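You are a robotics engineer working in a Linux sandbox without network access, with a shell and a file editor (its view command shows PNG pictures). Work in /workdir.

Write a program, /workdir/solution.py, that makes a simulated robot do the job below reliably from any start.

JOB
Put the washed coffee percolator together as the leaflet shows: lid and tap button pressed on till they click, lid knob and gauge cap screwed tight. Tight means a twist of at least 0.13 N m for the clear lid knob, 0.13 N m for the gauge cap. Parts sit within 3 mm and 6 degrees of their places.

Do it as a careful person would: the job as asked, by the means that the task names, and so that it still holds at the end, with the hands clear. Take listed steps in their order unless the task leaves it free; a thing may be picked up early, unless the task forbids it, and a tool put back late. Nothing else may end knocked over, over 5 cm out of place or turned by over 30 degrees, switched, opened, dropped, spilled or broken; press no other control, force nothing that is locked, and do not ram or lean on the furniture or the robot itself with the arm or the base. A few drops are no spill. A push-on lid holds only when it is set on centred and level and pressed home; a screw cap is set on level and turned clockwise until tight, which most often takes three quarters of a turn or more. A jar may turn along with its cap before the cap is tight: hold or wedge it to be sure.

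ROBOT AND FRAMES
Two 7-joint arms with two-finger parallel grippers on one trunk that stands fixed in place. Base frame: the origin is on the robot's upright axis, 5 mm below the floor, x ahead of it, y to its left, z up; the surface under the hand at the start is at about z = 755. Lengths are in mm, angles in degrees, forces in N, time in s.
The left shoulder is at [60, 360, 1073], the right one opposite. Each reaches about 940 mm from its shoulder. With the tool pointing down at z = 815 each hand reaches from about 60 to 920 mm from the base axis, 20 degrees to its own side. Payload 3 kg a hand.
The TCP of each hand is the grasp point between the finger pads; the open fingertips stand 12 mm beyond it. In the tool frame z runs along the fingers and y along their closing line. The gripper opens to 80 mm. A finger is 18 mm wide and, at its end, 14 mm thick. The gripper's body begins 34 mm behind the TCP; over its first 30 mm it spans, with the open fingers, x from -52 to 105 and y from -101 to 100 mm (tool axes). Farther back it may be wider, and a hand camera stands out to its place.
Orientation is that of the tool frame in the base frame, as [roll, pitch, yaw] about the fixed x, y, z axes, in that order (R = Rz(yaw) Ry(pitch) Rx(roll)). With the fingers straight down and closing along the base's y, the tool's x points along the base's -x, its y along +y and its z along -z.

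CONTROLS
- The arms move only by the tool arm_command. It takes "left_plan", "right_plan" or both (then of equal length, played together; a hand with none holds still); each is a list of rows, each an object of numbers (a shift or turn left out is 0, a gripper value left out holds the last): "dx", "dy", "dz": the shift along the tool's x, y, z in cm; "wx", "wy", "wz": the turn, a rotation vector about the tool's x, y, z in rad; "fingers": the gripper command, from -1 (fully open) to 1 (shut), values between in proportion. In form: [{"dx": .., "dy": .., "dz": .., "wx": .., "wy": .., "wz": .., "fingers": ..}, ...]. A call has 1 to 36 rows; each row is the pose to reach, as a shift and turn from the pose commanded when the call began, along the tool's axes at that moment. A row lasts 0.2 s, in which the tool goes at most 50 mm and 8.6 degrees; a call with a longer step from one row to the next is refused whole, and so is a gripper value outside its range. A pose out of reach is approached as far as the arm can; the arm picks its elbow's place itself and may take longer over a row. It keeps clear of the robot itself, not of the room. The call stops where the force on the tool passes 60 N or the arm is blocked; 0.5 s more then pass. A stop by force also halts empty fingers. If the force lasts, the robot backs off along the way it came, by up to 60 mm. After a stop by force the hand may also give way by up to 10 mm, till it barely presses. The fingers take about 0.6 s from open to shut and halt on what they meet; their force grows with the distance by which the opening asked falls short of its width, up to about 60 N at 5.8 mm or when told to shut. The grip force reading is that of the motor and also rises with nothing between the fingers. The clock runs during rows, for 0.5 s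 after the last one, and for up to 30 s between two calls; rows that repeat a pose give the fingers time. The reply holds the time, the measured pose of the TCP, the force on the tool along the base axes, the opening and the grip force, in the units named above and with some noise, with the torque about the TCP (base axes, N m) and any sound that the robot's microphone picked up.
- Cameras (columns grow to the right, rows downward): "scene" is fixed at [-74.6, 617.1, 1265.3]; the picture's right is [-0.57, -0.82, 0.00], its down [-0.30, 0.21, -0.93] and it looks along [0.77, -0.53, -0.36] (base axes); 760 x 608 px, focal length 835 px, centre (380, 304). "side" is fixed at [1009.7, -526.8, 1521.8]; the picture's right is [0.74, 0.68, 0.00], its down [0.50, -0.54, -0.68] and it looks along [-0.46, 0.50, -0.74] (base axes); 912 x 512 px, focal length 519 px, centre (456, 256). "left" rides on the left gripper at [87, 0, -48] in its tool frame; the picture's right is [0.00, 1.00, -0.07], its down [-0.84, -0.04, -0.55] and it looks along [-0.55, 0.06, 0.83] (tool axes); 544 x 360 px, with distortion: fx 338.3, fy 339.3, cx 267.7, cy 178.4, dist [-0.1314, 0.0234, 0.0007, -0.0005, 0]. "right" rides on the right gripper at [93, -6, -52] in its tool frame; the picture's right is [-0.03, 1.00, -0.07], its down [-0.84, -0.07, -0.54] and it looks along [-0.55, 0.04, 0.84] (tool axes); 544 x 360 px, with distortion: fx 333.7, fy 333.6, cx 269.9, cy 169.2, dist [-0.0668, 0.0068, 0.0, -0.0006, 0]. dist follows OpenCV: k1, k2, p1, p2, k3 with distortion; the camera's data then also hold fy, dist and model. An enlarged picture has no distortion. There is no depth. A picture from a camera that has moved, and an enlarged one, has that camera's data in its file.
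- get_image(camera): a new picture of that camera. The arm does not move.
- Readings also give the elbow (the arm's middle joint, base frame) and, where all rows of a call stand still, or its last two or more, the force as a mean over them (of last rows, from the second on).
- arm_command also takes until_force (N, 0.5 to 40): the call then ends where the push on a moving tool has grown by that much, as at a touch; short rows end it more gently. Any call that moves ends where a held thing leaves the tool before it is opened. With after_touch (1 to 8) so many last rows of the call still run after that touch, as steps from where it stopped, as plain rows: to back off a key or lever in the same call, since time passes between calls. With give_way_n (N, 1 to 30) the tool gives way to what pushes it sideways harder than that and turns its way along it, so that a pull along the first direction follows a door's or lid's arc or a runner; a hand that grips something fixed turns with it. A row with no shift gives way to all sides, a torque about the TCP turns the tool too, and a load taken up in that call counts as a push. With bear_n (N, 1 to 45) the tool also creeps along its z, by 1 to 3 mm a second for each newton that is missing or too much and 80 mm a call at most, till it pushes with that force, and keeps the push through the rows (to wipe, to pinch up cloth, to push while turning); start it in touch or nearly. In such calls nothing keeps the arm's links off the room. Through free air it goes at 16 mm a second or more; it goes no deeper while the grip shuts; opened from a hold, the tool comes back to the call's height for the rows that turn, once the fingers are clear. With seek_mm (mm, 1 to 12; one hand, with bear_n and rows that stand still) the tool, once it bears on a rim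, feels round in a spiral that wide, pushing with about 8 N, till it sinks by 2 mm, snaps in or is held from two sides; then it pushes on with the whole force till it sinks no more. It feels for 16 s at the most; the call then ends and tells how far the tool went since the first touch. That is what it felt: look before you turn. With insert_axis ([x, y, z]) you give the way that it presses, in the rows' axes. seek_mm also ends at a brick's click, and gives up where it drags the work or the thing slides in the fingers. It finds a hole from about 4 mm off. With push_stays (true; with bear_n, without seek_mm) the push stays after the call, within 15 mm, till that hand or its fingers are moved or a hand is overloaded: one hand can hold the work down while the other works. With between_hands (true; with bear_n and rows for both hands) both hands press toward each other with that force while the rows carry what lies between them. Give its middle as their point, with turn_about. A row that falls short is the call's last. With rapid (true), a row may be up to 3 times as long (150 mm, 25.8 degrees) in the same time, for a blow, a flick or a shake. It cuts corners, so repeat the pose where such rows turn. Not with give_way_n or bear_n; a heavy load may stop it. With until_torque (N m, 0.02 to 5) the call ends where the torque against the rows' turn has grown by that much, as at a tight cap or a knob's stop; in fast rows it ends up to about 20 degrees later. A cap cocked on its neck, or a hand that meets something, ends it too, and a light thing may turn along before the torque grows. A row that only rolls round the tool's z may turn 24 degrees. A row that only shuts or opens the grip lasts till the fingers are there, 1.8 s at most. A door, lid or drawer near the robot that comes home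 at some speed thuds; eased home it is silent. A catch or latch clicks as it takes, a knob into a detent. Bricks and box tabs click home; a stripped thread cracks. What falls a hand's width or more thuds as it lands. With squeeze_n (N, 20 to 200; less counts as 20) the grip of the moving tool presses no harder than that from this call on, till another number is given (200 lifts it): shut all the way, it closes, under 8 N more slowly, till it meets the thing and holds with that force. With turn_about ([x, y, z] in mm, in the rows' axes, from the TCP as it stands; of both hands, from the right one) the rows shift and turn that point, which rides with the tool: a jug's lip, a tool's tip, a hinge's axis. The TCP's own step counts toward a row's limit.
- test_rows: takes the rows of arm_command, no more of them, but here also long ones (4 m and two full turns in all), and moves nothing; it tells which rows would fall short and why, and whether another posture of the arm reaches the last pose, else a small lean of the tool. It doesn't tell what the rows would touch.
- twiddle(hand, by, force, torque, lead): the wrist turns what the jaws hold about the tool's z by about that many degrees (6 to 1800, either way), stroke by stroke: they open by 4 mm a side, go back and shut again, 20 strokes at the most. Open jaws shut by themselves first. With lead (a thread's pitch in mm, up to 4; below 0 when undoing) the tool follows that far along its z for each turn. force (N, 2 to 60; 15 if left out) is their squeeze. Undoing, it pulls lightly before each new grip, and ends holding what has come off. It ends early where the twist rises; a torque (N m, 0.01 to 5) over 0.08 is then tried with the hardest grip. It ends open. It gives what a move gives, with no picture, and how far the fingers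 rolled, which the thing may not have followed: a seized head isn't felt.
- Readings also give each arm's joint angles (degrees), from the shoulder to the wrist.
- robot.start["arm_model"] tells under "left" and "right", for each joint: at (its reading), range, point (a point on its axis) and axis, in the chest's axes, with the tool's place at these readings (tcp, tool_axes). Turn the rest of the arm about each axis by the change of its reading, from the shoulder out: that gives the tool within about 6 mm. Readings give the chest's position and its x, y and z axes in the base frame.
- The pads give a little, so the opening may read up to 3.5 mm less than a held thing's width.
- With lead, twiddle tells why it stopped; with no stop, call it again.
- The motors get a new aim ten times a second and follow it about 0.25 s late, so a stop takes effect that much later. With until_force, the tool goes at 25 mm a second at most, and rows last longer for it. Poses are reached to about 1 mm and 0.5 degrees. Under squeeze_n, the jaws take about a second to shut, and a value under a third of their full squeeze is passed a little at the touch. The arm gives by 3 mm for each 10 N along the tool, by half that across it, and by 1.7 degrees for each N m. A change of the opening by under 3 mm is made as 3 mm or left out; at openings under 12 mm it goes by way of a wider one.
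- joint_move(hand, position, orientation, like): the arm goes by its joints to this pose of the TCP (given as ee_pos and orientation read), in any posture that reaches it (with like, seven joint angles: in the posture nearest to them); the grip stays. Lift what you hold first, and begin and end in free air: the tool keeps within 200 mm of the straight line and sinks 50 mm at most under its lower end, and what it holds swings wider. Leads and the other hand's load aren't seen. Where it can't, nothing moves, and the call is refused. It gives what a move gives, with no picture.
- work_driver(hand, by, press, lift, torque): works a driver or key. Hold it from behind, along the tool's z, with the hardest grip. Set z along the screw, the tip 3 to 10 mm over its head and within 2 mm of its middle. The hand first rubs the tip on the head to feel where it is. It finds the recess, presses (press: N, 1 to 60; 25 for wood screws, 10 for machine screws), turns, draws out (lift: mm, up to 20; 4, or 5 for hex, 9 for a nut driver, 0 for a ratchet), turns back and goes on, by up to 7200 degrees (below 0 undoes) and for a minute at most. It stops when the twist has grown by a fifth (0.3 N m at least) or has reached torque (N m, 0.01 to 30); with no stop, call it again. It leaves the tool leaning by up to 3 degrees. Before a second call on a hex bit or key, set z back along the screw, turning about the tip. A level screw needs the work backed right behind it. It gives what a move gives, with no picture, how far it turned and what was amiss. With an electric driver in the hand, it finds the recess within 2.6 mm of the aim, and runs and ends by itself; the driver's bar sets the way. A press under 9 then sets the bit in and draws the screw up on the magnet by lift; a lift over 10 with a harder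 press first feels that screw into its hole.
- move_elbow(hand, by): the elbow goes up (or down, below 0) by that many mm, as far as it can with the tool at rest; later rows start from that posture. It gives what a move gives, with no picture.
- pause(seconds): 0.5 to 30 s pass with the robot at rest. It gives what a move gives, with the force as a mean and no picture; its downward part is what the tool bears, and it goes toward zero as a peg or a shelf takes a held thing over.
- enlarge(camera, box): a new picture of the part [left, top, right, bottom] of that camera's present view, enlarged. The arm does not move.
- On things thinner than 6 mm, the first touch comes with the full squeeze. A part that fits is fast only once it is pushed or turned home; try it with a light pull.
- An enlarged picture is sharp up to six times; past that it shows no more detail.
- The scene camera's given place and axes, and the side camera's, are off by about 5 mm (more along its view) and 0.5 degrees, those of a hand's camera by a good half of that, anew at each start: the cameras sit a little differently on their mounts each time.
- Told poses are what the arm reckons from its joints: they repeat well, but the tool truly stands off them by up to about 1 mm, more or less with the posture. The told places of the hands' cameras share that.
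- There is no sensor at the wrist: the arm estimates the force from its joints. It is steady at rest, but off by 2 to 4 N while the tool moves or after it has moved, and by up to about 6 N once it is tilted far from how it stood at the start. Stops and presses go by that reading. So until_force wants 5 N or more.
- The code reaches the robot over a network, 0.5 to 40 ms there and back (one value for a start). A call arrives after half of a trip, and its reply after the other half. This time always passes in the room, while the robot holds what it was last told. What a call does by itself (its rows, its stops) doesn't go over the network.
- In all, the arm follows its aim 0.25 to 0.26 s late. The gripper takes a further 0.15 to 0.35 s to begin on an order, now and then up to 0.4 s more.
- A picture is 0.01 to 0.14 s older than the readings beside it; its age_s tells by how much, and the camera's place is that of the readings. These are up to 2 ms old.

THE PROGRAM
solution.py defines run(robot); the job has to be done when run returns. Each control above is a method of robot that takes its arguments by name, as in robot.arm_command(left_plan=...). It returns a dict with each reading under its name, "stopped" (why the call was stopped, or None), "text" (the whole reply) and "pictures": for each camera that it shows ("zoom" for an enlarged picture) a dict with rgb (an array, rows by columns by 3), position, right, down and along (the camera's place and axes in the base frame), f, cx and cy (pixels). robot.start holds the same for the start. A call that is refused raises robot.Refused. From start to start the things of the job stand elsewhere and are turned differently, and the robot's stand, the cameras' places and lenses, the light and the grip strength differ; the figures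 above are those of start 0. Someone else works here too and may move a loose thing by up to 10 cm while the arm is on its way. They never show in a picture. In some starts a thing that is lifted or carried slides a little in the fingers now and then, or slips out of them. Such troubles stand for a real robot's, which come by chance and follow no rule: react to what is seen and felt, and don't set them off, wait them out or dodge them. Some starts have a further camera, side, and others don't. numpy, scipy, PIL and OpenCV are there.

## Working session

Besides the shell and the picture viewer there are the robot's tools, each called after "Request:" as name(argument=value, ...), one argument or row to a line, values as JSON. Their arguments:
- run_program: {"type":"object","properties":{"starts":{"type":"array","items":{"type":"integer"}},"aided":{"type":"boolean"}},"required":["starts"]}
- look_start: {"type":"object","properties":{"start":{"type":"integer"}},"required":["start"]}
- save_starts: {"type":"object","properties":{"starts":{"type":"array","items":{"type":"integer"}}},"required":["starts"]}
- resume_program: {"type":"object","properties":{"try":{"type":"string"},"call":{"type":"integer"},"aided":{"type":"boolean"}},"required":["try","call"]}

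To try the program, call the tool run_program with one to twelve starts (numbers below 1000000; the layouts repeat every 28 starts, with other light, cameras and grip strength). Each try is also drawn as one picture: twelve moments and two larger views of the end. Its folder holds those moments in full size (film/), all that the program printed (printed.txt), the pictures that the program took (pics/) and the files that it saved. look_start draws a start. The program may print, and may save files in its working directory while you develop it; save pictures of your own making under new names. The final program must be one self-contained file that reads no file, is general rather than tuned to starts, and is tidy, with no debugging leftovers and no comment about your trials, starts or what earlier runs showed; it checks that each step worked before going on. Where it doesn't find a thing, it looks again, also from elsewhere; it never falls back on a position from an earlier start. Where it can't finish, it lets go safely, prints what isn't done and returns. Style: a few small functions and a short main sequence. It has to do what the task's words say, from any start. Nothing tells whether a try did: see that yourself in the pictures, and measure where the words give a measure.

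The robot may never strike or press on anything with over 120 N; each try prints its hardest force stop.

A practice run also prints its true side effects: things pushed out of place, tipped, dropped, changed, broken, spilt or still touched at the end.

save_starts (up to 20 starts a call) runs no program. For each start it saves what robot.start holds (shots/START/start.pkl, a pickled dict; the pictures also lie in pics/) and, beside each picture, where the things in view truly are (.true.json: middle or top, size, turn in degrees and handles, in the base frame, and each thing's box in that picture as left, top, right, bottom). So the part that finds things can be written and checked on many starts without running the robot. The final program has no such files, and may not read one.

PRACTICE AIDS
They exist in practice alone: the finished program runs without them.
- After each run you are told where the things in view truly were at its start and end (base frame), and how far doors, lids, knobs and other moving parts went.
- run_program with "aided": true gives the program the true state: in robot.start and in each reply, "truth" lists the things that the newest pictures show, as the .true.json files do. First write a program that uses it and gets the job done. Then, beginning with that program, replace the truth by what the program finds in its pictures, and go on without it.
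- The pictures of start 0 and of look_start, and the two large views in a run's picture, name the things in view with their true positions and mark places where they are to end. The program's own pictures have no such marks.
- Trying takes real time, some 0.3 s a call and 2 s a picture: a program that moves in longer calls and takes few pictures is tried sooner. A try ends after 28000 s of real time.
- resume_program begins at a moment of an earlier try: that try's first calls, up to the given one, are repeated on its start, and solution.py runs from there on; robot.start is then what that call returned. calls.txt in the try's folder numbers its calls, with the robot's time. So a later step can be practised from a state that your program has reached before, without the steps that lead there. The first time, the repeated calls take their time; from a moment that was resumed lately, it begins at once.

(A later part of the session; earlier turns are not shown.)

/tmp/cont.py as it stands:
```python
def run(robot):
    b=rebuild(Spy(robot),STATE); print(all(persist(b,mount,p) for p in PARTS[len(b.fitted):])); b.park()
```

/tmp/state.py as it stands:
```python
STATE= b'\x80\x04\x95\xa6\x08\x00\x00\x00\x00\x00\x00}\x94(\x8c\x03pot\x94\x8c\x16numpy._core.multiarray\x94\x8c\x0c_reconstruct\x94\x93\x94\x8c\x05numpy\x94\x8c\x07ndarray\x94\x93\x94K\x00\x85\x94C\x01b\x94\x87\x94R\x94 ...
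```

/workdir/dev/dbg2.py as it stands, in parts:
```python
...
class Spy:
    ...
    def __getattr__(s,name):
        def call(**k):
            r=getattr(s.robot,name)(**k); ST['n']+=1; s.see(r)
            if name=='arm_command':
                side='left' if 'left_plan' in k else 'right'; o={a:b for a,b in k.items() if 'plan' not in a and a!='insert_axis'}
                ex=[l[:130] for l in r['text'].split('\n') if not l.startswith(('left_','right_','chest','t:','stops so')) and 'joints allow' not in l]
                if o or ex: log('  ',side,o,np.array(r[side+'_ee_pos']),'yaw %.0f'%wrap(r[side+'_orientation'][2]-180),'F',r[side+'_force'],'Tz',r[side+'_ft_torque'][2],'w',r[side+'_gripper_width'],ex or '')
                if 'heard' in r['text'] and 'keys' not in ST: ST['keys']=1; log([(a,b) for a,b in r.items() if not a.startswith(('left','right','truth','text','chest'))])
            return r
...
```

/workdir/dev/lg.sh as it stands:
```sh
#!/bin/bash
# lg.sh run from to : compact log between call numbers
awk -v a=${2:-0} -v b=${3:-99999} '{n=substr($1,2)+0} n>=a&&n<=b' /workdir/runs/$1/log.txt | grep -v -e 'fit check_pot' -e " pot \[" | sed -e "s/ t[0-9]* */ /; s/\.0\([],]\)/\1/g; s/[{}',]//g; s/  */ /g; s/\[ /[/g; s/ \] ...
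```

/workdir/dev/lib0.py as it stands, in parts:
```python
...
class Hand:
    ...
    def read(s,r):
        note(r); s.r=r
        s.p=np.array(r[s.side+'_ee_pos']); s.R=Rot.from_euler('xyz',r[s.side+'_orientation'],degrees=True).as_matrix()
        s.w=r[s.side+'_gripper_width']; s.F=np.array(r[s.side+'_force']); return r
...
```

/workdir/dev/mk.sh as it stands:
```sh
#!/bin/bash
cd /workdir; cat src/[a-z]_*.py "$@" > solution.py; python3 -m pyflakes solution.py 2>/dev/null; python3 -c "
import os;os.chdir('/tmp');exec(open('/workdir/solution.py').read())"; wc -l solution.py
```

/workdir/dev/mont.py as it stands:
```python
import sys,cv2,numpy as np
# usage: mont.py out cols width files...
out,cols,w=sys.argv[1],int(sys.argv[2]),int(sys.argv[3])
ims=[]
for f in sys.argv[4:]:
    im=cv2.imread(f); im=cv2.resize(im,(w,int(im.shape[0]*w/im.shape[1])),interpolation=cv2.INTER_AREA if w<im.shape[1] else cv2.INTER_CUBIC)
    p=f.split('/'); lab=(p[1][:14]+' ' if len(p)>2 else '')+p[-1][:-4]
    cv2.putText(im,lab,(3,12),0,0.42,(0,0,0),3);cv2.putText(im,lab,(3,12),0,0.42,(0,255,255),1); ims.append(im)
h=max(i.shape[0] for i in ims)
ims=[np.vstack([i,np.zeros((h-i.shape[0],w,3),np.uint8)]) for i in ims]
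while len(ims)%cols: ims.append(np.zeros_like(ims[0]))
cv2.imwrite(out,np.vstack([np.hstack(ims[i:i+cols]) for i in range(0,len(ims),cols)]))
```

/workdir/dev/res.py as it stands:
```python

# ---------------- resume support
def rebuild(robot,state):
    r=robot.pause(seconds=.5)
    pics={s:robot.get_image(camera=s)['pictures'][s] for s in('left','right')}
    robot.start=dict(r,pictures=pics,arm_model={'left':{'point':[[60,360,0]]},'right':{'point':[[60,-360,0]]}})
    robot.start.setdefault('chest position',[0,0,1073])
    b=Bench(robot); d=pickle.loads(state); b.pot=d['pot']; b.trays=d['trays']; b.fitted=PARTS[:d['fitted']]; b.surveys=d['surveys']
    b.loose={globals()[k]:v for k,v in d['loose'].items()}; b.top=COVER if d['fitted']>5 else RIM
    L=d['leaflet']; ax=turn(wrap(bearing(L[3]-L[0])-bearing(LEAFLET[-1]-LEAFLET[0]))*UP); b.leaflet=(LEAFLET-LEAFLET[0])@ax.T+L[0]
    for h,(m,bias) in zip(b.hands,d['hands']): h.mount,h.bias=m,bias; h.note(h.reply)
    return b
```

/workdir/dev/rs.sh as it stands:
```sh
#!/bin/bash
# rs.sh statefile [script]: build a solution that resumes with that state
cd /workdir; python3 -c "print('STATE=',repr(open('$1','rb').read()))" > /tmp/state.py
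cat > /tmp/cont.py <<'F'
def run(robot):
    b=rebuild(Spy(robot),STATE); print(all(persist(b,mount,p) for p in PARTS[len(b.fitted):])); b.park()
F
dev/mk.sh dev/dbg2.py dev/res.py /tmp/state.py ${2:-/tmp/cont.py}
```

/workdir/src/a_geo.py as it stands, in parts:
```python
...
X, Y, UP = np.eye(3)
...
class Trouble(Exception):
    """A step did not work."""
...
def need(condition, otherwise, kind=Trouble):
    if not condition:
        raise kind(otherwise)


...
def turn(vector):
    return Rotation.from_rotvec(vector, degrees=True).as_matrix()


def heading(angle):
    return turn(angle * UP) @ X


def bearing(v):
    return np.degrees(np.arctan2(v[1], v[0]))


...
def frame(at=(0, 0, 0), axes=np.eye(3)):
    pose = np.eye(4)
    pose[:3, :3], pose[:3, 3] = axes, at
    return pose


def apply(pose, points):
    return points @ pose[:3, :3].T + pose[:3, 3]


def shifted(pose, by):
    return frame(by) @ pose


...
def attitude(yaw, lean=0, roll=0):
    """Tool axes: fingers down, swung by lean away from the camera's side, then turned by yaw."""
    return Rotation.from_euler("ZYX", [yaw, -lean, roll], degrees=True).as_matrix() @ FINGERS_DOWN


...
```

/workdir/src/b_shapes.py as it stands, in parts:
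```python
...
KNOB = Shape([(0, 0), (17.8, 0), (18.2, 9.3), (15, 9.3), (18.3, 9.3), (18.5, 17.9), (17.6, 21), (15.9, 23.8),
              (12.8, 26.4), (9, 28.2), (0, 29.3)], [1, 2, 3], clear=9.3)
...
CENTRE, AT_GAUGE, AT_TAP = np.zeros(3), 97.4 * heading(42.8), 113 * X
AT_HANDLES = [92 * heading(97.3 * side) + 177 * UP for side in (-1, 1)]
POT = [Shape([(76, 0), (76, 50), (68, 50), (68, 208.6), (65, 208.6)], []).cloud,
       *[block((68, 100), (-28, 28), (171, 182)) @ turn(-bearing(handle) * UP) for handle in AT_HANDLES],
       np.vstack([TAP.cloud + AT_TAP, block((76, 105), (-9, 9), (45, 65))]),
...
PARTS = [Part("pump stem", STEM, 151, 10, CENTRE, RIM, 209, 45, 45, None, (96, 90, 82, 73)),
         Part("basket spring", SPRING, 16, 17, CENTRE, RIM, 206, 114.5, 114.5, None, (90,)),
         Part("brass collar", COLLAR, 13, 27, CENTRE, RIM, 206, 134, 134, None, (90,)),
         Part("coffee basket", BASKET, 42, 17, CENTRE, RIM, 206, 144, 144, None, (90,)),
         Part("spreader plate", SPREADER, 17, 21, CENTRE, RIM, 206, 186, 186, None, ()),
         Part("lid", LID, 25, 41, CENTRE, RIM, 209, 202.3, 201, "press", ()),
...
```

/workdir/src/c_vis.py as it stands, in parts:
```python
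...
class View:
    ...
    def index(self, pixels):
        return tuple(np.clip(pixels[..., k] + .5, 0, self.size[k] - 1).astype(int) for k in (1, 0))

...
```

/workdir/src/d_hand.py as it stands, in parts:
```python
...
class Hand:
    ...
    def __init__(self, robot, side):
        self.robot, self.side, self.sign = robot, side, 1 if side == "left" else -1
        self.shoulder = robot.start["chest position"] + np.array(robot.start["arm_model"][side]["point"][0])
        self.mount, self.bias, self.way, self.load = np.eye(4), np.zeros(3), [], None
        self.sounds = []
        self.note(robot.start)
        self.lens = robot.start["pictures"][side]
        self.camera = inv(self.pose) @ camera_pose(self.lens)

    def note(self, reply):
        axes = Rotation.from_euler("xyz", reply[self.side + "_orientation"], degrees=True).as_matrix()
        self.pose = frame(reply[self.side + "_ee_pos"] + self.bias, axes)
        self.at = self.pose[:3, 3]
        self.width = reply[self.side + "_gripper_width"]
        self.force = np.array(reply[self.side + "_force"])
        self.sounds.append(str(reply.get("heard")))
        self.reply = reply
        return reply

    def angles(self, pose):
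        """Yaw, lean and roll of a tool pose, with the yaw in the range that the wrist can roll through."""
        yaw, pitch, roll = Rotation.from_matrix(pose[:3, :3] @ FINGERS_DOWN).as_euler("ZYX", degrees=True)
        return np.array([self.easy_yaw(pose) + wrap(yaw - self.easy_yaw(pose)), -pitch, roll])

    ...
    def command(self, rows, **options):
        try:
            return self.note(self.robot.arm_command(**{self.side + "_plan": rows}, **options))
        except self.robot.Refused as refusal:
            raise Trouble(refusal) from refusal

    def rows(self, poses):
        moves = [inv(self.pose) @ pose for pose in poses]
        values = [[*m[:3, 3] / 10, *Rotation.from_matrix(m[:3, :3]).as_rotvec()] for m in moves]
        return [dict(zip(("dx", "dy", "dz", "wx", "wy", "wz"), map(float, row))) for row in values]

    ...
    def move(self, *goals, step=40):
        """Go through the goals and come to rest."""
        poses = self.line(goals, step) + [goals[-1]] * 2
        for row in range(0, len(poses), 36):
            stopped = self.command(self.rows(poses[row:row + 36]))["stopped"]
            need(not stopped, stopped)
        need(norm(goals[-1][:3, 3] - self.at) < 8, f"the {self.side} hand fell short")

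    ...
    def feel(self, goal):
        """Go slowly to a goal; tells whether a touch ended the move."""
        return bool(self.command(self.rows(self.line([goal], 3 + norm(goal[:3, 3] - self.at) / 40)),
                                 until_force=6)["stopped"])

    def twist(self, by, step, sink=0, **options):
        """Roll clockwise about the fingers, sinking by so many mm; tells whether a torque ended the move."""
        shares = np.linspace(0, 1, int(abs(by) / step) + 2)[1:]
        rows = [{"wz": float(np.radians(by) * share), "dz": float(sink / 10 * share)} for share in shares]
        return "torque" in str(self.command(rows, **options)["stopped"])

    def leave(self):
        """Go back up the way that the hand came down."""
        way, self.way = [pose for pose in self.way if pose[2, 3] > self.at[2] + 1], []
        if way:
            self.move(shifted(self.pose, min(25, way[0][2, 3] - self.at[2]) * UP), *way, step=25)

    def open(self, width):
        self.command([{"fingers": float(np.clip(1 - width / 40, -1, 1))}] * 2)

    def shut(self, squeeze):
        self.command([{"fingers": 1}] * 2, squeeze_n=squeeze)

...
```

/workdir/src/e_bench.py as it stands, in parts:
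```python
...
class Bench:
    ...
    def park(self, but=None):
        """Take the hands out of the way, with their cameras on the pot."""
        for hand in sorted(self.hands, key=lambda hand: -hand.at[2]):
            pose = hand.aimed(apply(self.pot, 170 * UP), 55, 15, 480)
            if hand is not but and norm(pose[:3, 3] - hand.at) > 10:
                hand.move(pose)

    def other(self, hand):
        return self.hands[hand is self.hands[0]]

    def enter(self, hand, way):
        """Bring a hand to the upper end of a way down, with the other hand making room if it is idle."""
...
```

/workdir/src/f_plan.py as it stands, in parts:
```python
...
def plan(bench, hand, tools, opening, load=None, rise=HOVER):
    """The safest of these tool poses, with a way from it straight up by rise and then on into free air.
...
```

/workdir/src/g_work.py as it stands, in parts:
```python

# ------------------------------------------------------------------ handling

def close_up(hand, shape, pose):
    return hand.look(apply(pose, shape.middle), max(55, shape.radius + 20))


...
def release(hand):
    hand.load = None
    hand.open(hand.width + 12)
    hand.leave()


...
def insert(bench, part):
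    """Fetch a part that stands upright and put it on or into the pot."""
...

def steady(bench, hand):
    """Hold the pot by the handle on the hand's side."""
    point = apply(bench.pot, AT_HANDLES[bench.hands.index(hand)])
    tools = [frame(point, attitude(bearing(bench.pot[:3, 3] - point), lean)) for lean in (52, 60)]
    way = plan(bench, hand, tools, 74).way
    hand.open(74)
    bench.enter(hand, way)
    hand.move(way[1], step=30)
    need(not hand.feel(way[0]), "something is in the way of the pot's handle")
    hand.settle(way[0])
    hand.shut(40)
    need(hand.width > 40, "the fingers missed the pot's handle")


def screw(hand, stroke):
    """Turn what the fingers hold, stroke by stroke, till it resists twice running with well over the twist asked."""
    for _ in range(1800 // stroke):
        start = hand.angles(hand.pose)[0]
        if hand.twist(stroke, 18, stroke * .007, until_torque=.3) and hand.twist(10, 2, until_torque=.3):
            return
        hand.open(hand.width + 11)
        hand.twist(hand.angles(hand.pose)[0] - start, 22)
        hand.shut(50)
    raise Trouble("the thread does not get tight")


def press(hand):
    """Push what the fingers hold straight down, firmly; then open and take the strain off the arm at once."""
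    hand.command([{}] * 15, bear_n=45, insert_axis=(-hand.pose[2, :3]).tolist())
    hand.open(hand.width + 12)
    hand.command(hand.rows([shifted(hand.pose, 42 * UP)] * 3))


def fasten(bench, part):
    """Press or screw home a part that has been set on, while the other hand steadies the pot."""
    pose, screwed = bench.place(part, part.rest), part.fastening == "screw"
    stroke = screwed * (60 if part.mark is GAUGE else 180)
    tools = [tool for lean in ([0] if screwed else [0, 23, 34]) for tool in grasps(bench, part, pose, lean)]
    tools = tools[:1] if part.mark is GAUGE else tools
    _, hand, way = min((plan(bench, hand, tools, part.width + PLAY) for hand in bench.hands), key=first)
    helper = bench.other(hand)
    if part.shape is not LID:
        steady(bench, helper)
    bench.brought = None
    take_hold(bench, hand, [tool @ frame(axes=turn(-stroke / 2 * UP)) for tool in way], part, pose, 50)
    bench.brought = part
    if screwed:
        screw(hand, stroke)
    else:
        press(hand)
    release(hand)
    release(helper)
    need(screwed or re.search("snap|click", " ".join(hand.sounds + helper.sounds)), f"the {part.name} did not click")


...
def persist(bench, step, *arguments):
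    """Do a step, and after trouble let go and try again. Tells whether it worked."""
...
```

View /workdir/runs/019_start2/film.png

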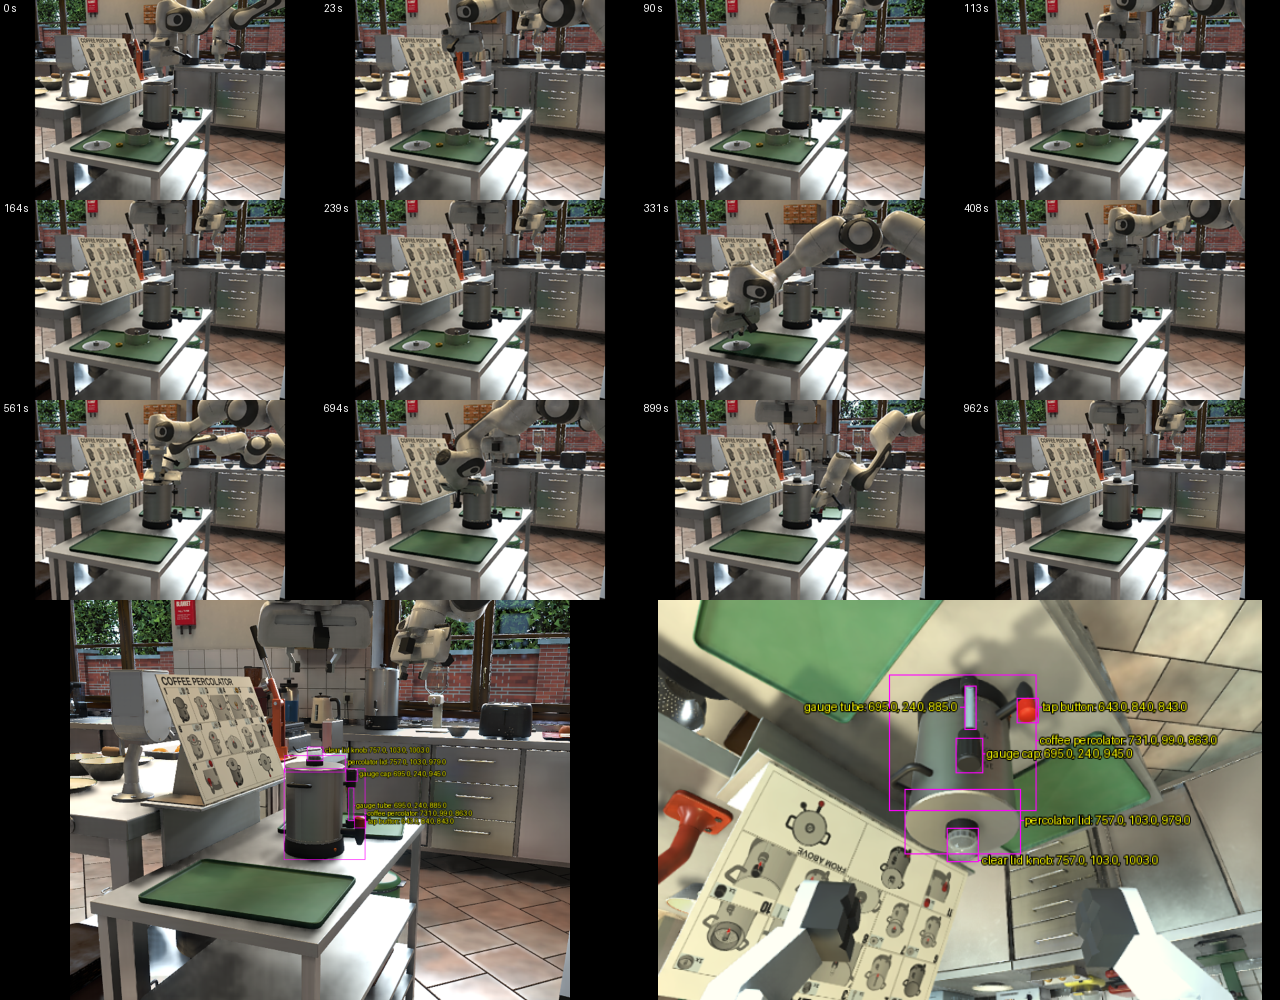

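```bash
cd /workdir; cat > /tmp/x.py <<'E'
def run(robot):
    sp=Spy(robot); b=rebuild(sp,STATE); h=min(b.hands,key=lambda h:h.width); o=b.other(h)
    nm='gauge cap' if h.width<30 else 'clear lid knob'
    def show(t):
        sp.get_image(camera=h.side)
        print(t,'yaw %.0f z %.1f Tz'%(h.angles(h.pose)[0],h.at[2]),h.reply[h.side+'_ft_torque'][2],[sp.pause(seconds=1)[h.side+'_ft_torque'][2] for _ in range(2)],[TRUTH.get(n,{}).get('yaw') for n in(nm,'percolator lid','coffee percolator')],h.reply.get('heard') or '')
    for k in range(20):
        s=15 if k<2 else 5
        h.command([{'wz':float(np.radians(s)*min(i/3,1))} for i in range(1,10)]); show(k)
        if h.reply[h.side+'_ft_torque'][2]>.9: break
E
dev/rs.sh runs/019_start2/state425.pkl /tmp/x.py
```

```text
1183 solution.py
```

Request:
resume_program(
  try="019_start2",
  call=549,
  aided=true,
)

```text
start 2: the program ran to its end; ended at 885 s after 55 calls; force stops 0; side effects: perk gauge cap is still touched; perk base is still touched; perk lid is still touched; picture: runs/020_start2/film.png
truly, at the start (base frame, mm): coffee percolator middle [730.0, 100.0, 863.0], turned -80.0 degrees; pump stem middle [585.0, 321.0, 843.0], turned 30.0 degrees; basket spring middle [640.0, 284.0, 771.0], turned 126.0 degrees; brass collar middle [753.0, 427.0, 766.0], turned -133.0 degrees; coffee basket middle [719.0, 346.0, 783.0], turned 41.0 degrees; spreader plate middle [834.0, 467.0, 770.0], turned 127.0 degrees; gauge tube middle [744.0, -236.0, 829.0], turned -154.0 degrees; percolator lid middle [854.0, -114.0, 778.0], turned 167.0 degrees; clear lid knob middle [705.0, -127.0, 776.0], turned -15.0 degrees; gauge cap middle [673.0, -243.0, 775.0], turned -174.0 degrees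; tap button middle [640.0, -163.0, 773.0], turned -131.0 degrees; green parts tray middle [736.0, 403.0, 763.0], turned -82.0 degrees; coffee percolator leaflet middle [1001.0, 138.0, 1043.0], turned -84.0 degrees; green parts tray middle [796.0, -163.0, 769.0], turned -74.0 degrees
truly, at the end (base frame, mm): coffee percolator middle [732.0, 99.0, 863.0], turned -80.0 degrees; pump stem middle [757.0, 103.0, 885.0], turned 28.0 degrees; basket spring middle [756.0, 104.0, 884.0], turned 159.0 degrees; brass collar middle [757.0, 104.0, 898.0], turned -62.0 degrees; coffee basket middle [758.0, 103.0, 925.0], turned 22.0 degrees; spreader plate middle [758.0, 104.0, 956.0], turned 78.0 degrees; gauge tube middle [697.0, 24.0, 886.0], turned -175.0 degrees; percolator lid middle [760.0, 105.0, 979.0], turned -174.0 degrees; clear lid knob middle [760.0, 105.0, 1003.0], turned -74.0 degrees; gauge cap middle [698.0, 24.0, 946.0], turned 87.0 degrees; tap button middle [640.0, -163.0, 773.0], turned -131.0 degrees; coffee percolator leaflet middle [1001.0, 138.0, 1043.0], turned -84.0 degrees; green parts tray middle [740.0, 402.0, 763.0], turned -81.0 degrees; green parts tray middle [796.0, -163.0, 769.0], turned -74.0 degrees; mash mill crank middle [1174.0, 246.0, 1071.0], turned to -0.0 degrees (shut 0.0, open 360.0)
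truly, parts that move: mash mill crank turns from 0 (shut) to 360 (open) degrees: -0 at the start, -0 to -0 on the way, -0 at the end; cheese grater crank turns from 0 (shut) to 360 (open) degrees: -0 at the start, -0 to -0 on the way, -0 at the end
0 yaw 70 z 954.4 Tz 0.09 [0.18, 0.16] [145.0, -175.0, -79.0] 
1 yaw 55 z 954.3 Tz 0.08 [0.08, 0.09] [130.0, -175.0, -79.0] 
2 yaw 50 z 954.4 Tz -0.12 [-0.12, -0.13] [125.0, -175.0, -79.0] 
3 yaw 45 z 954.3 Tz -0.01 [-0.02, -0.01] [120.0, -175.0, -79.0] 
4 yaw 40 z 954.3 Tz 0.16 [0.16, 0.17] [115.0, -175.0, -79.0] 
5 yaw 35 z 954.3 Tz 0.02 [0.02, 0.02] [110.0, -175.0, -79.0] 
6 yaw 31 z 954.2 Tz 0.11 [0.11, 0.09] [105.0, -175.0, -79.0] 
7 yaw 25 z 954.3 Tz -0.02 [-0.11, -0.13] [100.0, -175.0, -79.0] 
8 yaw 20 z 954.2 Tz 0.05 [-0.01, -0.01] [96.0, -175.0, -79.0] 
9 yaw 16 z 954.3 Tz 0.19 [0.13, 0.13] [91.0, -175.0, -79.0] 
10 yaw 11 z 954.6 Tz 0.4 [0.31, 0.26] [88.0, -175.0, -79.0] 
11 yaw 6 z 954.7 Tz 0.55 [0.54, 0.52] [88.0, -174.0, -79.0] 
12 yaw 3 z 954.7 Tz 1.11 [1.1, 1.05] [87.0, -174.0, -80.0]
```

Request:
resume_program(
  try="019_start2",
  call=374,
  aided=true,
)

```text
start 2: the program ran to its end; ended at 673 s after 83 calls; force stops 0; side effects: perk dome is still touched; perk base is still touched; picture: runs/021_start2/film.png
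truly, at the start (base frame, mm): coffee percolator middle [730.0, 100.0, 863.0], turned -80.0 degrees; pump stem middle [585.0, 321.0, 843.0], turned 30.0 degrees; basket spring middle [640.0, 284.0, 771.0], turned 126.0 degrees; brass collar middle [753.0, 427.0, 766.0], turned -133.0 degrees; coffee basket middle [719.0, 346.0, 783.0], turned 41.0 degrees; spreader plate middle [834.0, 467.0, 770.0], turned 127.0 degrees; gauge tube middle [744.0, -236.0, 829.0], turned -154.0 degrees; percolator lid middle [854.0, -114.0, 778.0], turned 167.0 degrees; clear lid knob middle [705.0, -127.0, 776.0], turned -15.0 degrees; gauge cap middle [673.0, -243.0, 775.0], turned -174.0 degrees; tap button middle [640.0, -163.0, 773.0], turned -131.0 degrees; green parts tray middle [736.0, 403.0, 763.0], turned -82.0 degrees; coffee percolator leaflet middle [1001.0, 138.0, 1043.0], turned -84.0 degrees; green parts tray middle [796.0, -163.0, 769.0], turned -74.0 degrees
truly, at the end (base frame, mm): coffee percolator middle [730.0, 100.0, 863.0], turned -80.0 degrees; pump stem middle [755.0, 104.0, 884.0], turned 27.0 degrees; basket spring middle [754.0, 105.0, 883.0], turned 159.0 degrees; brass collar middle [754.0, 104.0, 898.0], turned -62.0 degrees; coffee basket middle [755.0, 104.0, 925.0], turned 22.0 degrees; spreader plate middle [755.0, 104.0, 956.0], turned 77.0 degrees; gauge tube middle [744.0, -236.0, 829.0], turned -154.0 degrees; percolator lid middle [756.0, 104.0, 979.0], turned 172.0 degrees; clear lid knob middle [756.0, 104.0, 1003.0], turned -95.0 degrees; gauge cap middle [673.0, -243.0, 775.0], turned -174.0 degrees; tap button middle [640.0, -163.0, 773.0], turned -131.0 degrees; coffee percolator leaflet middle [1001.0, 138.0, 1043.0], turned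 -84.0 degrees; green parts tray middle [796.0, -163.0, 769.0], turned -74.0 degrees; green parts tray middle [740.0, 402.0, 763.0], turned -81.0 degrees; mash mill crank middle [1174.0, 246.0, 1071.0], turned to -0.0 degrees (shut 0.0, open 360.0)
truly, parts that move: mash mill crank turns from 0 (shut) to 360 (open) degrees: -0 at the start, -0 to -0 on the way, -0 at the end; cheese grater crank turns from 0 (shut) to 360 (open) degrees: -0 at the start, -0 to -0 on the way, -0 at the end
0 yaw 12 z 1002.0 Tz -0.13 [-0.13, -0.14] [-19.0, -169.0, -80.0] 
1 yaw -3 z 1001.9 Tz -0.11 [-0.11, -0.1] [-35.0, -169.0, -80.0] 
2 yaw -8 z 1001.8 Tz -0.15 [-0.15, -0.17] [-40.0, -169.0, -80.0] 
3 yaw -13 z 1001.8 Tz -0.19 [-0.21, -0.22] [-45.0, -169.0, -80.0] 
4 yaw -18 z 1001.7 Tz 0.11 [0.1, 0.06] [-50.0, -169.0, -80.0] 
5 yaw -23 z 1001.7 Tz -0.01 [-0.03, -0.04] [-55.0, -169.0, -80.0] 
6 yaw -28 z 1001.7 Tz -0.05 [-0.08, -0.08] [-61.0, -169.0, -80.0] 
7 yaw -33 z 1001.7 Tz 0.04 [0.04, 0.04] [-66.0, -169.0, -80.0] 
8 yaw -38 z 1001.7 Tz -0.05 [-0.1, -0.11] [-70.0, -169.0, -80.0] 
9 yaw -43 z 1001.6 Tz 0.01 [-0.04, -0.06] [-75.0, -169.0, -80.0] 
10 yaw -48 z 1001.7 Tz 0.07 [-0.06, -0.11] [-78.0, -171.0, -80.0] 
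11 yaw -52 z 1001.9 Tz 0.27 [0.18, 0.1] [-80.0, -173.0, -80.0] 
12 yaw -57 z 1002.0 Tz 0.14 [0.04, 0.02] [-82.0, -175.0, -80.0] 
13 yaw -62 z 1002.0 Tz 0.37 [0.21, 0.21] [-84.0, -177.0, -80.0] 
14 yaw -68 z 1001.9 Tz 0.19 [0.06, 0.03] [-86.0, -179.0, -80.0] 
15 yaw -73 z 1002.0 Tz 0.04 [-0.05, -0.09] [-87.0, 180.0, -80.0] 
16 yaw -77 z 1002.0 Tz 0.03 [-0.04, -0.03] [-89.0, 178.0, -80.0] 
17 yaw -82 z 1002.1 Tz 0.17 [0.05, 0.03] [-91.0, 176.0, -80.0] 
18 yaw -87 z 1002.1 Tz 0.15 [-0.04, -0.04] [-93.0, 174.0, -80.0] 
19 yaw -92 z 1002.1 Tz 0.17 [0.07, 0.04] [-95.0, 172.0, -80.0]
```

```bash
cd /workdir; cat > /tmp/x.py <<'E'
def run(robot):
    sp=Spy(robot); b=rebuild(sp,STATE); h=min(b.hands,key=lambda h:h.width); o=b.other(h)
    def show(t):
        sp.get_image(camera=h.side)
        print(t,'yaw %.0f w %.1f Tz'%(h.angles(h.pose)[0],h.width),h.reply[h.side+'_ft_torque'][2],'rel',TRUTH['gauge cap']['yaw']-TRUTH['coffee percolator']['yaw'],h.reply.get('heard') or '',(h.reply['stopped'] or '')[10:150])
    def roll(s,n=3): h.command([{'wz':float(np.radians(s)*min(i/n,1))} for i in range(1,n+3)]); show('roll %d'%s)
    for k in range(3):
        start=h.angles(h.pose)[0]
        h.twist(60,18,.4,until_torque=.3); show('fast'); h.twist(10,2,until_torque=.3); show('slow')
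        h.open(38); show('open'); h.twist(h.angles(h.pose)[0]-start,22); h.shut(50); show('shut')
    h.twist(40,2,until_torque=.6); show('slow.6'); h.twist(40,2,until_torque=.6); show('slow.6'); roll(5); h.open(38); show('open'); h.shut(50); show('shut')
    for k in range(6): roll(-3)
E
dev/rs.sh runs/019_start2/state425.pkl /tmp/x.py
```

```text
1185 solution.py
```

Request:
resume_program(
  try="019_start2",
  call=549,
  aided=true,
)

```text
start 2: the program ran to its end; ended at 854 s after 52 calls; force stops 0; side effects: perk gauge cap is still touched; perk base is still touched; perk gauge cap was turned back after it was tightened; picture: runs/022_start2/film.png
truly, at the start (base frame, mm): coffee percolator middle [730.0, 100.0, 863.0], turned -80.0 degrees; pump stem middle [585.0, 321.0, 843.0], turned 30.0 degrees; basket spring middle [640.0, 284.0, 771.0], turned 126.0 degrees; brass collar middle [753.0, 427.0, 766.0], turned -133.0 degrees; coffee basket middle [719.0, 346.0, 783.0], turned 41.0 degrees; spreader plate middle [834.0, 467.0, 770.0], turned 127.0 degrees; gauge tube middle [744.0, -236.0, 829.0], turned -154.0 degrees; percolator lid middle [854.0, -114.0, 778.0], turned 167.0 degrees; clear lid knob middle [705.0, -127.0, 776.0], turned -15.0 degrees; gauge cap middle [673.0, -243.0, 775.0], turned -174.0 degrees; tap button middle [640.0, -163.0, 773.0], turned -131.0 degrees; green parts tray middle [736.0, 403.0, 763.0], turned -82.0 degrees; coffee percolator leaflet middle [1001.0, 138.0, 1043.0], turned -84.0 degrees; green parts tray middle [796.0, -163.0, 769.0], turned -74.0 degrees
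truly, at the end (base frame, mm): coffee percolator middle [732.0, 98.0, 863.0], turned -80.0 degrees; gauge tube middle [696.0, 24.0, 885.0], turned -175.0 degrees; percolator lid middle [757.0, 103.0, 979.0], turned -175.0 degrees; clear lid knob middle [757.0, 103.0, 1003.0], turned -75.0 degrees; gauge cap middle [697.0, 23.0, 945.0], turned 104.0 degrees; tap button middle [640.0, -163.0, 773.0], turned -131.0 degrees; coffee percolator leaflet middle [1001.0, 138.0, 1043.0], turned -84.0 degrees; green parts tray middle [740.0, 402.0, 763.0], turned -81.0 degrees; green parts tray middle [796.0, -163.0, 769.0], turned -74.0 degrees; mash mill crank middle [1174.0, 246.0, 1071.0], turned to -0.0 degrees (shut 0.0, open 360.0)
truly, parts that move: mash mill crank turns from 0 (shut) to 360 (open) degrees: -0 at the start, -0 to -0 on the way, -0 at the end
fast yaw 26 w 26.5 Tz 0.13 rel 179.0  
slow yaw 16 w 26.5 Tz 0.28 rel 169.0  
open yaw 15 w 37.5 Tz 0.13 rel 169.0  
shut yaw 85 w 27.2 Tz 0.13 rel 169.0  
fast yaw 68 w 27.2 Tz 0.09 rel 180.0   row 3 (right hand): the torque grew by the amount asked; the commanded pose is now the measured one
slow yaw 58 w 27.2 Tz 0.19 rel 171.0  
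open yaw 58 w 38.1 Tz -0.01 rel 171.0  
shut yaw 85 w 26.9 Tz -0.11 rel 171.0  
fast yaw 70 w 27.2 Tz -0.14 rel 179.0   row 3 (right hand): the torque grew by the amount asked; the commanded pose is now the measured one
slow yaw 60 w 27.2 Tz -0.06 rel 170.0   row 6 (right hand): the torque grew by the amount asked; the commanded pose is now the measured one
open yaw 60 w 38.1 Tz 0.01 rel 170.0  
shut yaw 85 w 27.2 Tz -0.11 rel 170.0  
slow.6 yaw 72 w 26.5 Tz -0.09 rel 167.0   row 9 (right hand): the torque grew by the amount asked; the commanded pose is now the measured one
slow.6 yaw 70 w 26.6 Tz -0.24 rel 168.0   row 3 (right hand): the torque grew by the amount asked; the commanded pose is now the measured one
roll 5 yaw 67 w 26.7 Tz 0.5 rel 167.0  
open yaw 66 w 37.7 Tz 0.09 rel 167.0  
shut yaw 66 w 26.7 Tz 0.11 rel 167.0  
roll -3 yaw 69 w 26.7 Tz -0.09 rel 170.0  
roll -3 yaw 71 w 26.7 Tz 0.05 rel 172.0  
roll -3 yaw 75 w 26.7 Tz -0.23 rel 175.0  
roll -3 yaw 77 w 26.7 Tz -0.05 rel 178.0  
roll -3 yaw 81 w 26.7 Tz -0.03 rel 182.0  
roll -3 yaw 84 w 26.7 Tz -0.22 rel 184.0
```

```bash
cd /workdir; python3 - <<'E'
import sys; sys.path.insert(0,'dev'); from sub import sub
s=open('src/g_work.py').read()
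a=s.index('def steady'); b=s.index('def fasten')
s=s[:a]+'''def steady(bench, hand):
    """Bear on the lid with shut fingers, from the hand's side, so that neither lid nor pot can turn or tip."""
    points = [apply(bench.pot, 58 * heading(-angle * hand.sign) + 219 * UP) for angle in (60, 75, 90)]
    way = plan(bench, hand, [frame(p, attitude(bearing(bench.pot[:3, 3] - p), 66)) for p in points], 0).way
    hand.shut(40)
    bench.enter(hand, way)
    hand.move(way[1], step=30)
    need(hand.feel(shifted(way[0], -5 * UP)) and hand.at[2] < way[0][2, 3] + 9, "the lid is not felt in its place")
    hand.bear(25, push_stays=True)


def screw(hand, stroke):
    """Turn what the fingers hold, stroke by stroke, till it bears well over the twist asked.

    A stroke that is stopped springs back, so the last bit is turned in small steps, whose twists are measured.
    """
    idle, start = [hand.torque], hand.angles(hand.pose)[0]
    for _ in range(1800 // stroke):
        stopped = hand.twist(stroke, 15, stroke * .007, until_torque=.35)
        idle.append(hand.torque)
        twists = []
        while stopped and (len(twists) < 5 or len(twists) < 12 and sum(twists[-3:]) > 3 * TIGHT):
            hand.twist(4, 5)
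            twists.append(hand.torque - np.median(idle))
            if sum(twists[-3:]) > 7 * TIGHT:
                return
        hand.open(hand.width + 11)
        hand.twist(hand.angles(hand.pose)[0] - start, 22)
        idle.append(hand.torque)
        hand.shut(45)
    raise Trouble("the thread does not get tight")


'''+s[b:]
s=s.replace('''        press(hand)
''','''        hand.bear(45)
''').replace("# ------------------------------------------------------------------ handling\n","# ------------------------------------------------------------------ handling\n\nTIGHT = .13\n\n")
s=s.replace('''    hand.open(hand.width + 12)
    hand.leave()''','''    if hand.width > 1:
        hand.open(hand.width + 12)
    hand.leave()''')
open('src/g_work.py','w').write(s)
sub('d','''        self.force = np.array(reply[self.side + "_force"])
''','''        self.torque = reply[self.side + "_ft_torque"][2]
''')
sub('d',"        self.sounds = []\n","        self.sounds, self.sag = [], 0\n")
sub('d','''    def leave(self):
        """Go back up the way that the hand came down."""
''','''    def bear(self, force, **options):
        """Push straight down. The arm gives as it does so, and then aims lower than it stands."""
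        self.sag = 8 + .75 * force
        self.command([{}] * 15, bear_n=force, insert_axis=(-self.pose[2, :3]).tolist(), **options)

    def leave(self):
        """Go back up the way that the hand came down."""
        if self.sag:
            self.command(self.rows([shifted(self.pose, self.sag * UP)] * 3))
            self.sag = 0
''')
sub('b',"AT_HANDLES = [92 * heading(97.3 * side) + 177 * UP for side in (-1, 1)]\n","")
sub('b',"@ turn(-bearing(handle) * UP) for handle in AT_HANDLES]","@ turn(side * UP) for side in (-97.3, 97.3)]")
s=open('dev/dbg2.py').read()
s=s.replace("if o or ex:","if o or ex or set(k[side+'_plan'][0])=={'wz','dz'} and len(k[side+'_plan'])==1:")
open('dev/dbg2.py','w').write(s)
E
cat > /tmp/x.py <<'E'
def run(robot):
    sp=Spy(robot); b=rebuild(sp,STATE)
    def show(t,h):
        sp.get_image(camera=h.side)
        print(t,'Tz',h.torque,'F',b.other(h).reply[b.other(h).side+'_force'],h.reply[b.other(h).side+'_force'],[TRUTH.get(n,{}).get('yaw') for n in('gauge cap','clear lid knob','percolator lid','coffee percolator')],TRUTH['percolator lid']['centre'],h.reply.get('heard') or '',(h.reply['stopped'] or '')[10:80])
    global screw
    _screw=screw
    def screw(h,st):
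        show('before',h); _screw(h,st); show('tight',h)
        h.shut(200)
        for k in range(2): h.twist(15,15); show('hard',h)
    b.loose.pop(KNOB); b.brought=PARTS[6]
    print(all(persist(b,mount,p) for p in PARTS[6:])); b.park()
E
dev/rs.sh runs/019_start2/state291.pkl /tmp/x.py; sed -n 335,341p runs/019_start2/calls.txt; python3 dev/fv.py 019_start2 301 309 316 330 398
```

```text
1197 solution.py
335 489.5 s arm_command
336 491.7 s arm_command
337 493.6 s arm_command
338 496.4 s arm_command
339 498.9 s arm_command
340 498.9 s enlarge
341 499.0 s enlarge
```

Request:
resume_program(
  try="019_start2",
  call=338,
  aided=true,
)

```text
start 2: the program crashed; ended at 807 s after 208 calls; force stops 2, the hardest at 69 N; side effects: perk dome was turned back after it was tightened; picture: runs/023_start2/film.png
truly, at the start (base frame, mm): coffee percolator middle [730.0, 100.0, 863.0], turned -80.0 degrees; pump stem middle [585.0, 321.0, 843.0], turned 30.0 degrees; basket spring middle [640.0, 284.0, 771.0], turned 126.0 degrees; brass collar middle [753.0, 427.0, 766.0], turned -133.0 degrees; coffee basket middle [719.0, 346.0, 783.0], turned 41.0 degrees; spreader plate middle [834.0, 467.0, 770.0], turned 127.0 degrees; gauge tube middle [744.0, -236.0, 829.0], turned -154.0 degrees; percolator lid middle [854.0, -114.0, 778.0], turned 167.0 degrees; clear lid knob middle [705.0, -127.0, 776.0], turned -15.0 degrees; gauge cap middle [673.0, -243.0, 775.0], turned -174.0 degrees; tap button middle [640.0, -163.0, 773.0], turned -131.0 degrees; green parts tray middle [736.0, 403.0, 763.0], turned -82.0 degrees; coffee percolator leaflet middle [1001.0, 138.0, 1043.0], turned -84.0 degrees; green parts tray middle [796.0,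 -163.0, 769.0], turned -74.0 degrees
truly, at the end (base frame, mm): coffee percolator middle [736.0, 128.0, 863.0], turned -99.0 degrees; pump stem middle [761.0, 124.0, 884.0], turned 8.0 degrees; basket spring middle [761.0, 125.0, 883.0], turned 140.0 degrees; brass collar middle [761.0, 125.0, 898.0], turned -81.0 degrees; coffee basket middle [761.0, 124.0, 925.0], turned 2.0 degrees; spreader plate middle [762.0, 124.0, 956.0], turned 58.0 degrees; gauge tube middle [678.0, 68.0, 885.0], turned -150.0 degrees; percolator lid middle [762.0, 124.0, 979.0], turned 171.0 degrees; clear lid knob middle [762.0, 124.0, 1009.0], turned -52.0 degrees; gauge cap middle [679.0, 69.0, 952.0], turned -142.0 degrees; tap button middle [640.0, -163.0, 773.0], turned -131.0 degrees
truly, parts that move: mash mill crank turns from 0 (shut) to 360 (open) degrees: -0 at the start, -0 to -0 on the way, -0 at the end; cheese grater crank turns from 0 (shut) to 360 (open) degrees: -0 at the start, -0 to -0 on the way, -0 at the end
before Tz -0.1 F [-1.6, -4.3, 24.8] [-1.4, -5.2, 23.7] [-174.0, -2.0, -170.0, -81.0] [755.0, 104.0, 979.0]  
tight Tz 1.51 F [-1.6, -4.3, 24.8] [-19.7, -11.1, 26.7] [-174.0, -17.0, -171.0, -82.0] [756.0, 106.0, 979.0]  
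hard Tz 4.35 F [-1.6, -4.3, 24.8] [-38.7, -8.6, 27.0] [-174.0, -26.0, -174.0, -85.0] [758.0, 109.0, 980.0]  
hard Tz -0.07 F [-1.6, -4.3, 24.8] [0.7, -5.2, 1.9] [-174.0, -30.0, 177.0, -93.0] [760.0, 116.0, 979.0]   row 2 (right hand): the force on the tool passed its limit at 69 N (t
Trouble: the lid knob does not show in its place
before Tz -0.16 F [-1.5, -5.0, 25.8] [0.0, -5.0, 24.3] [-174.0, -30.0, 178.0, -93.0] [759.0, 116.0, 979.0]  
tight Tz 1.24 F [-1.5, -5.0, 25.8] [-20.5, -8.3, 23.8] [-174.0, -59.0, -178.0, -89.0] [761.0, 116.0, 979.0]  
hard Tz 3.79 F [-1.5, -5.0, 25.8] [-41.3, -0.6, 23.5] [-174.0, -69.0, 177.0, -93.0] [761.0, 120.0, 980.0]  
hard Tz -0.12 F [-1.5, -5.0, 25.8] [-0.6, -2.0, 1.0] [-174.0, -78.0, 171.0, -99.0] [764.0, 124.0, 979.0]   row 2 (right hand): the force on the tool passed its limit at 66 N (t
Trouble: the left hand fell short
Trouble: the right hand fell short
Trouble: the left hand fell short
Trouble: the gauge cap cannot be reached safely
too many attempts
```

View /tmp/fv.png

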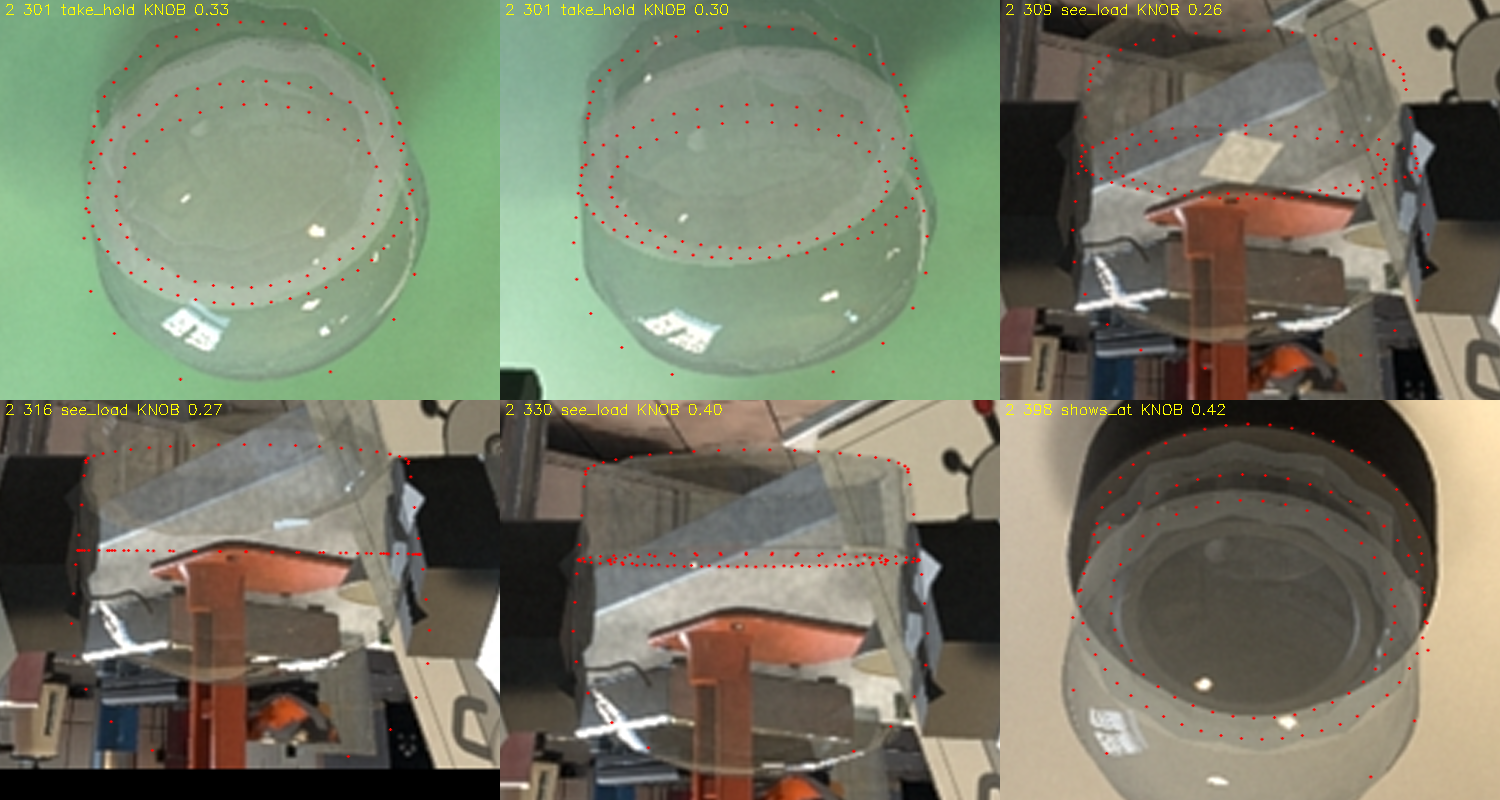

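```bash
cd /workdir; W=170 dev/lg.sh 023_start2 0 36; W=260 dev/lg.sh 023_start2 100 | grep -e reach -e TROUBLE -e bear; python3 dev/mont.py /tmp/m.png 2 700 $(ls runs/023_start2/film/* | sed -n '2p;3p')
```

```text
#3 == lid knob 
#8 fit shows_at KNOB [0.52] d [-0.91 0.02 0.21] at [754.2 104.7 1010.6] tilt 0.0 true [755 104 1010] tilt 0 z[995 1025]
#12 right squeeze_n: 40 [592.9 -128.4 1189.2] yaw 55 F [0.3 -1.3 1.6] Tz 0.02 w 0.0 
#15 right force: 6 [749.7 46.3 987.3] yaw 85 F [-0.6 -5.2 2.6] Tz -0.03 w 0.0 ["STOP force]
#16 right bear_n: 25 push_stays: True [749.5 46.7 987.1] yaw 86 F [-1.6 -4.3 24.8] Tz -0.21 w 0.0 
#22 fit take_hold KNOB [0.51 0.52] d [0.1 -0.36 -0.95] at [755.3 104.5 1009.4] tilt 1.7 true [755 104 1010] tilt 0 z[995 1025]
#24 left force: 6 [755.4 104.4 1010.4] yaw 24 F [2.2 3.2 2.3] Tz 0.04 w 51.9 
#28 left squeeze_n: 50 [756. 105. 1010.] yaw 25 F [0.9 5.8 1.4] Tz -0.1 w 37.0 
#30 left torque: 0.35 [757.1 106.3 1009.9] yaw 15 F [1.3 4.6 0.5] Tz -0.01 w 37.0 [STOP torque]
#31 left [757.2 106.3 1009.9] yaw 13 F [5.8 4.5 0.1] Tz 0.79 w 37.0 
#32 left [757.6 106.3 1009.9] yaw 10 F [11.8 1.2 -0.4] Tz 1.51 w 37.0 
#34 left squeeze_n: 200 [757.5 106.4 1009.9] yaw 10 F [11.7 1.2 -0.4] Tz 1.47 w 37.0 
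#151 right bear_n: 25 push_stays: True [737.5 72.4 987.2] yaw 67 F [-0.3 -5 24.8] Tz 0.09 w 0.0 
#153 left [674. 96. 1090.4] yaw 53 F [1.2 3.7 0.3] Tz -0.18 w 40.7 [left hand out of reach approached as far as the arm can: row 16 (row 16: the arm would meet the other arm; short by 10.0 mm and 4]
#153 !! TROUBLE the left hand fell short @ [fasten take_hold enter move need] true [679 69 952] tilt 0 z[938 966]
#155 right [737.5 72.5 987.2] yaw 67 F [-0.5 -4.7 24.2] Tz 0.03 w 0.0 [right hand out of reach approached as far as the arm can: row 1 (row 1: the arm would meet the other arm; short by 27.0 mm and 0.]
#156 right [737.5 72.5 987.2] yaw 67 F [-0.4 -4.7 24.4] Tz 0.04 w 0.0 [right hand out of reach approached as far as the arm can: row 1 (row 1: the arm would meet the other arm; short by 23.0 mm and 0.]
#158 !! TROUBLE the right hand fell short @ [g check_pot park move need] true [679 69 952] tilt 0 z[938 966]
#172 right bear_n: 25 push_stays: True [737.9 71.4 987.1] yaw 66 F [-1.4 -4.6 24.9] Tz 0.04 w 0.0 
#174 left [675.6 97. 1090.1] yaw 53 F [-1.3 3.9 0.1] Tz -0.03 w 40.7 [left hand out of reach approached as far as the arm can: row 16 (row 16: the arm would meet the other arm; short by 10.0 mm and 4]
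#174 !! TROUBLE the left hand fell short @ [fasten take_hold enter move need] true [679 69 952] tilt 0 z[938 966]
#176 right [738.1 70.6 987.1] yaw 66 F [-0.4 -4.7 20] Tz 0.01 w 0.0 [right hand out of reach approached as far as the arm can: row 1 (row 1: the arm would meet the other arm; short by 23.0 mm and 0.]
#177 right [738.3 71. 987.1] yaw 66 F [-0.4 -4.4 20.3] Tz 0.04 w 0.0 [right hand out of reach approached as far as the arm can: row 1 (row 1: the arm would meet the other arm; short by 23.0 mm and 0.]
#207 !! TROUBLE the gauge cap cannot be reached safely @ [fetch stand_up pick g plan_pick need] true [679 69 952] tilt 0 z[938 966]
```

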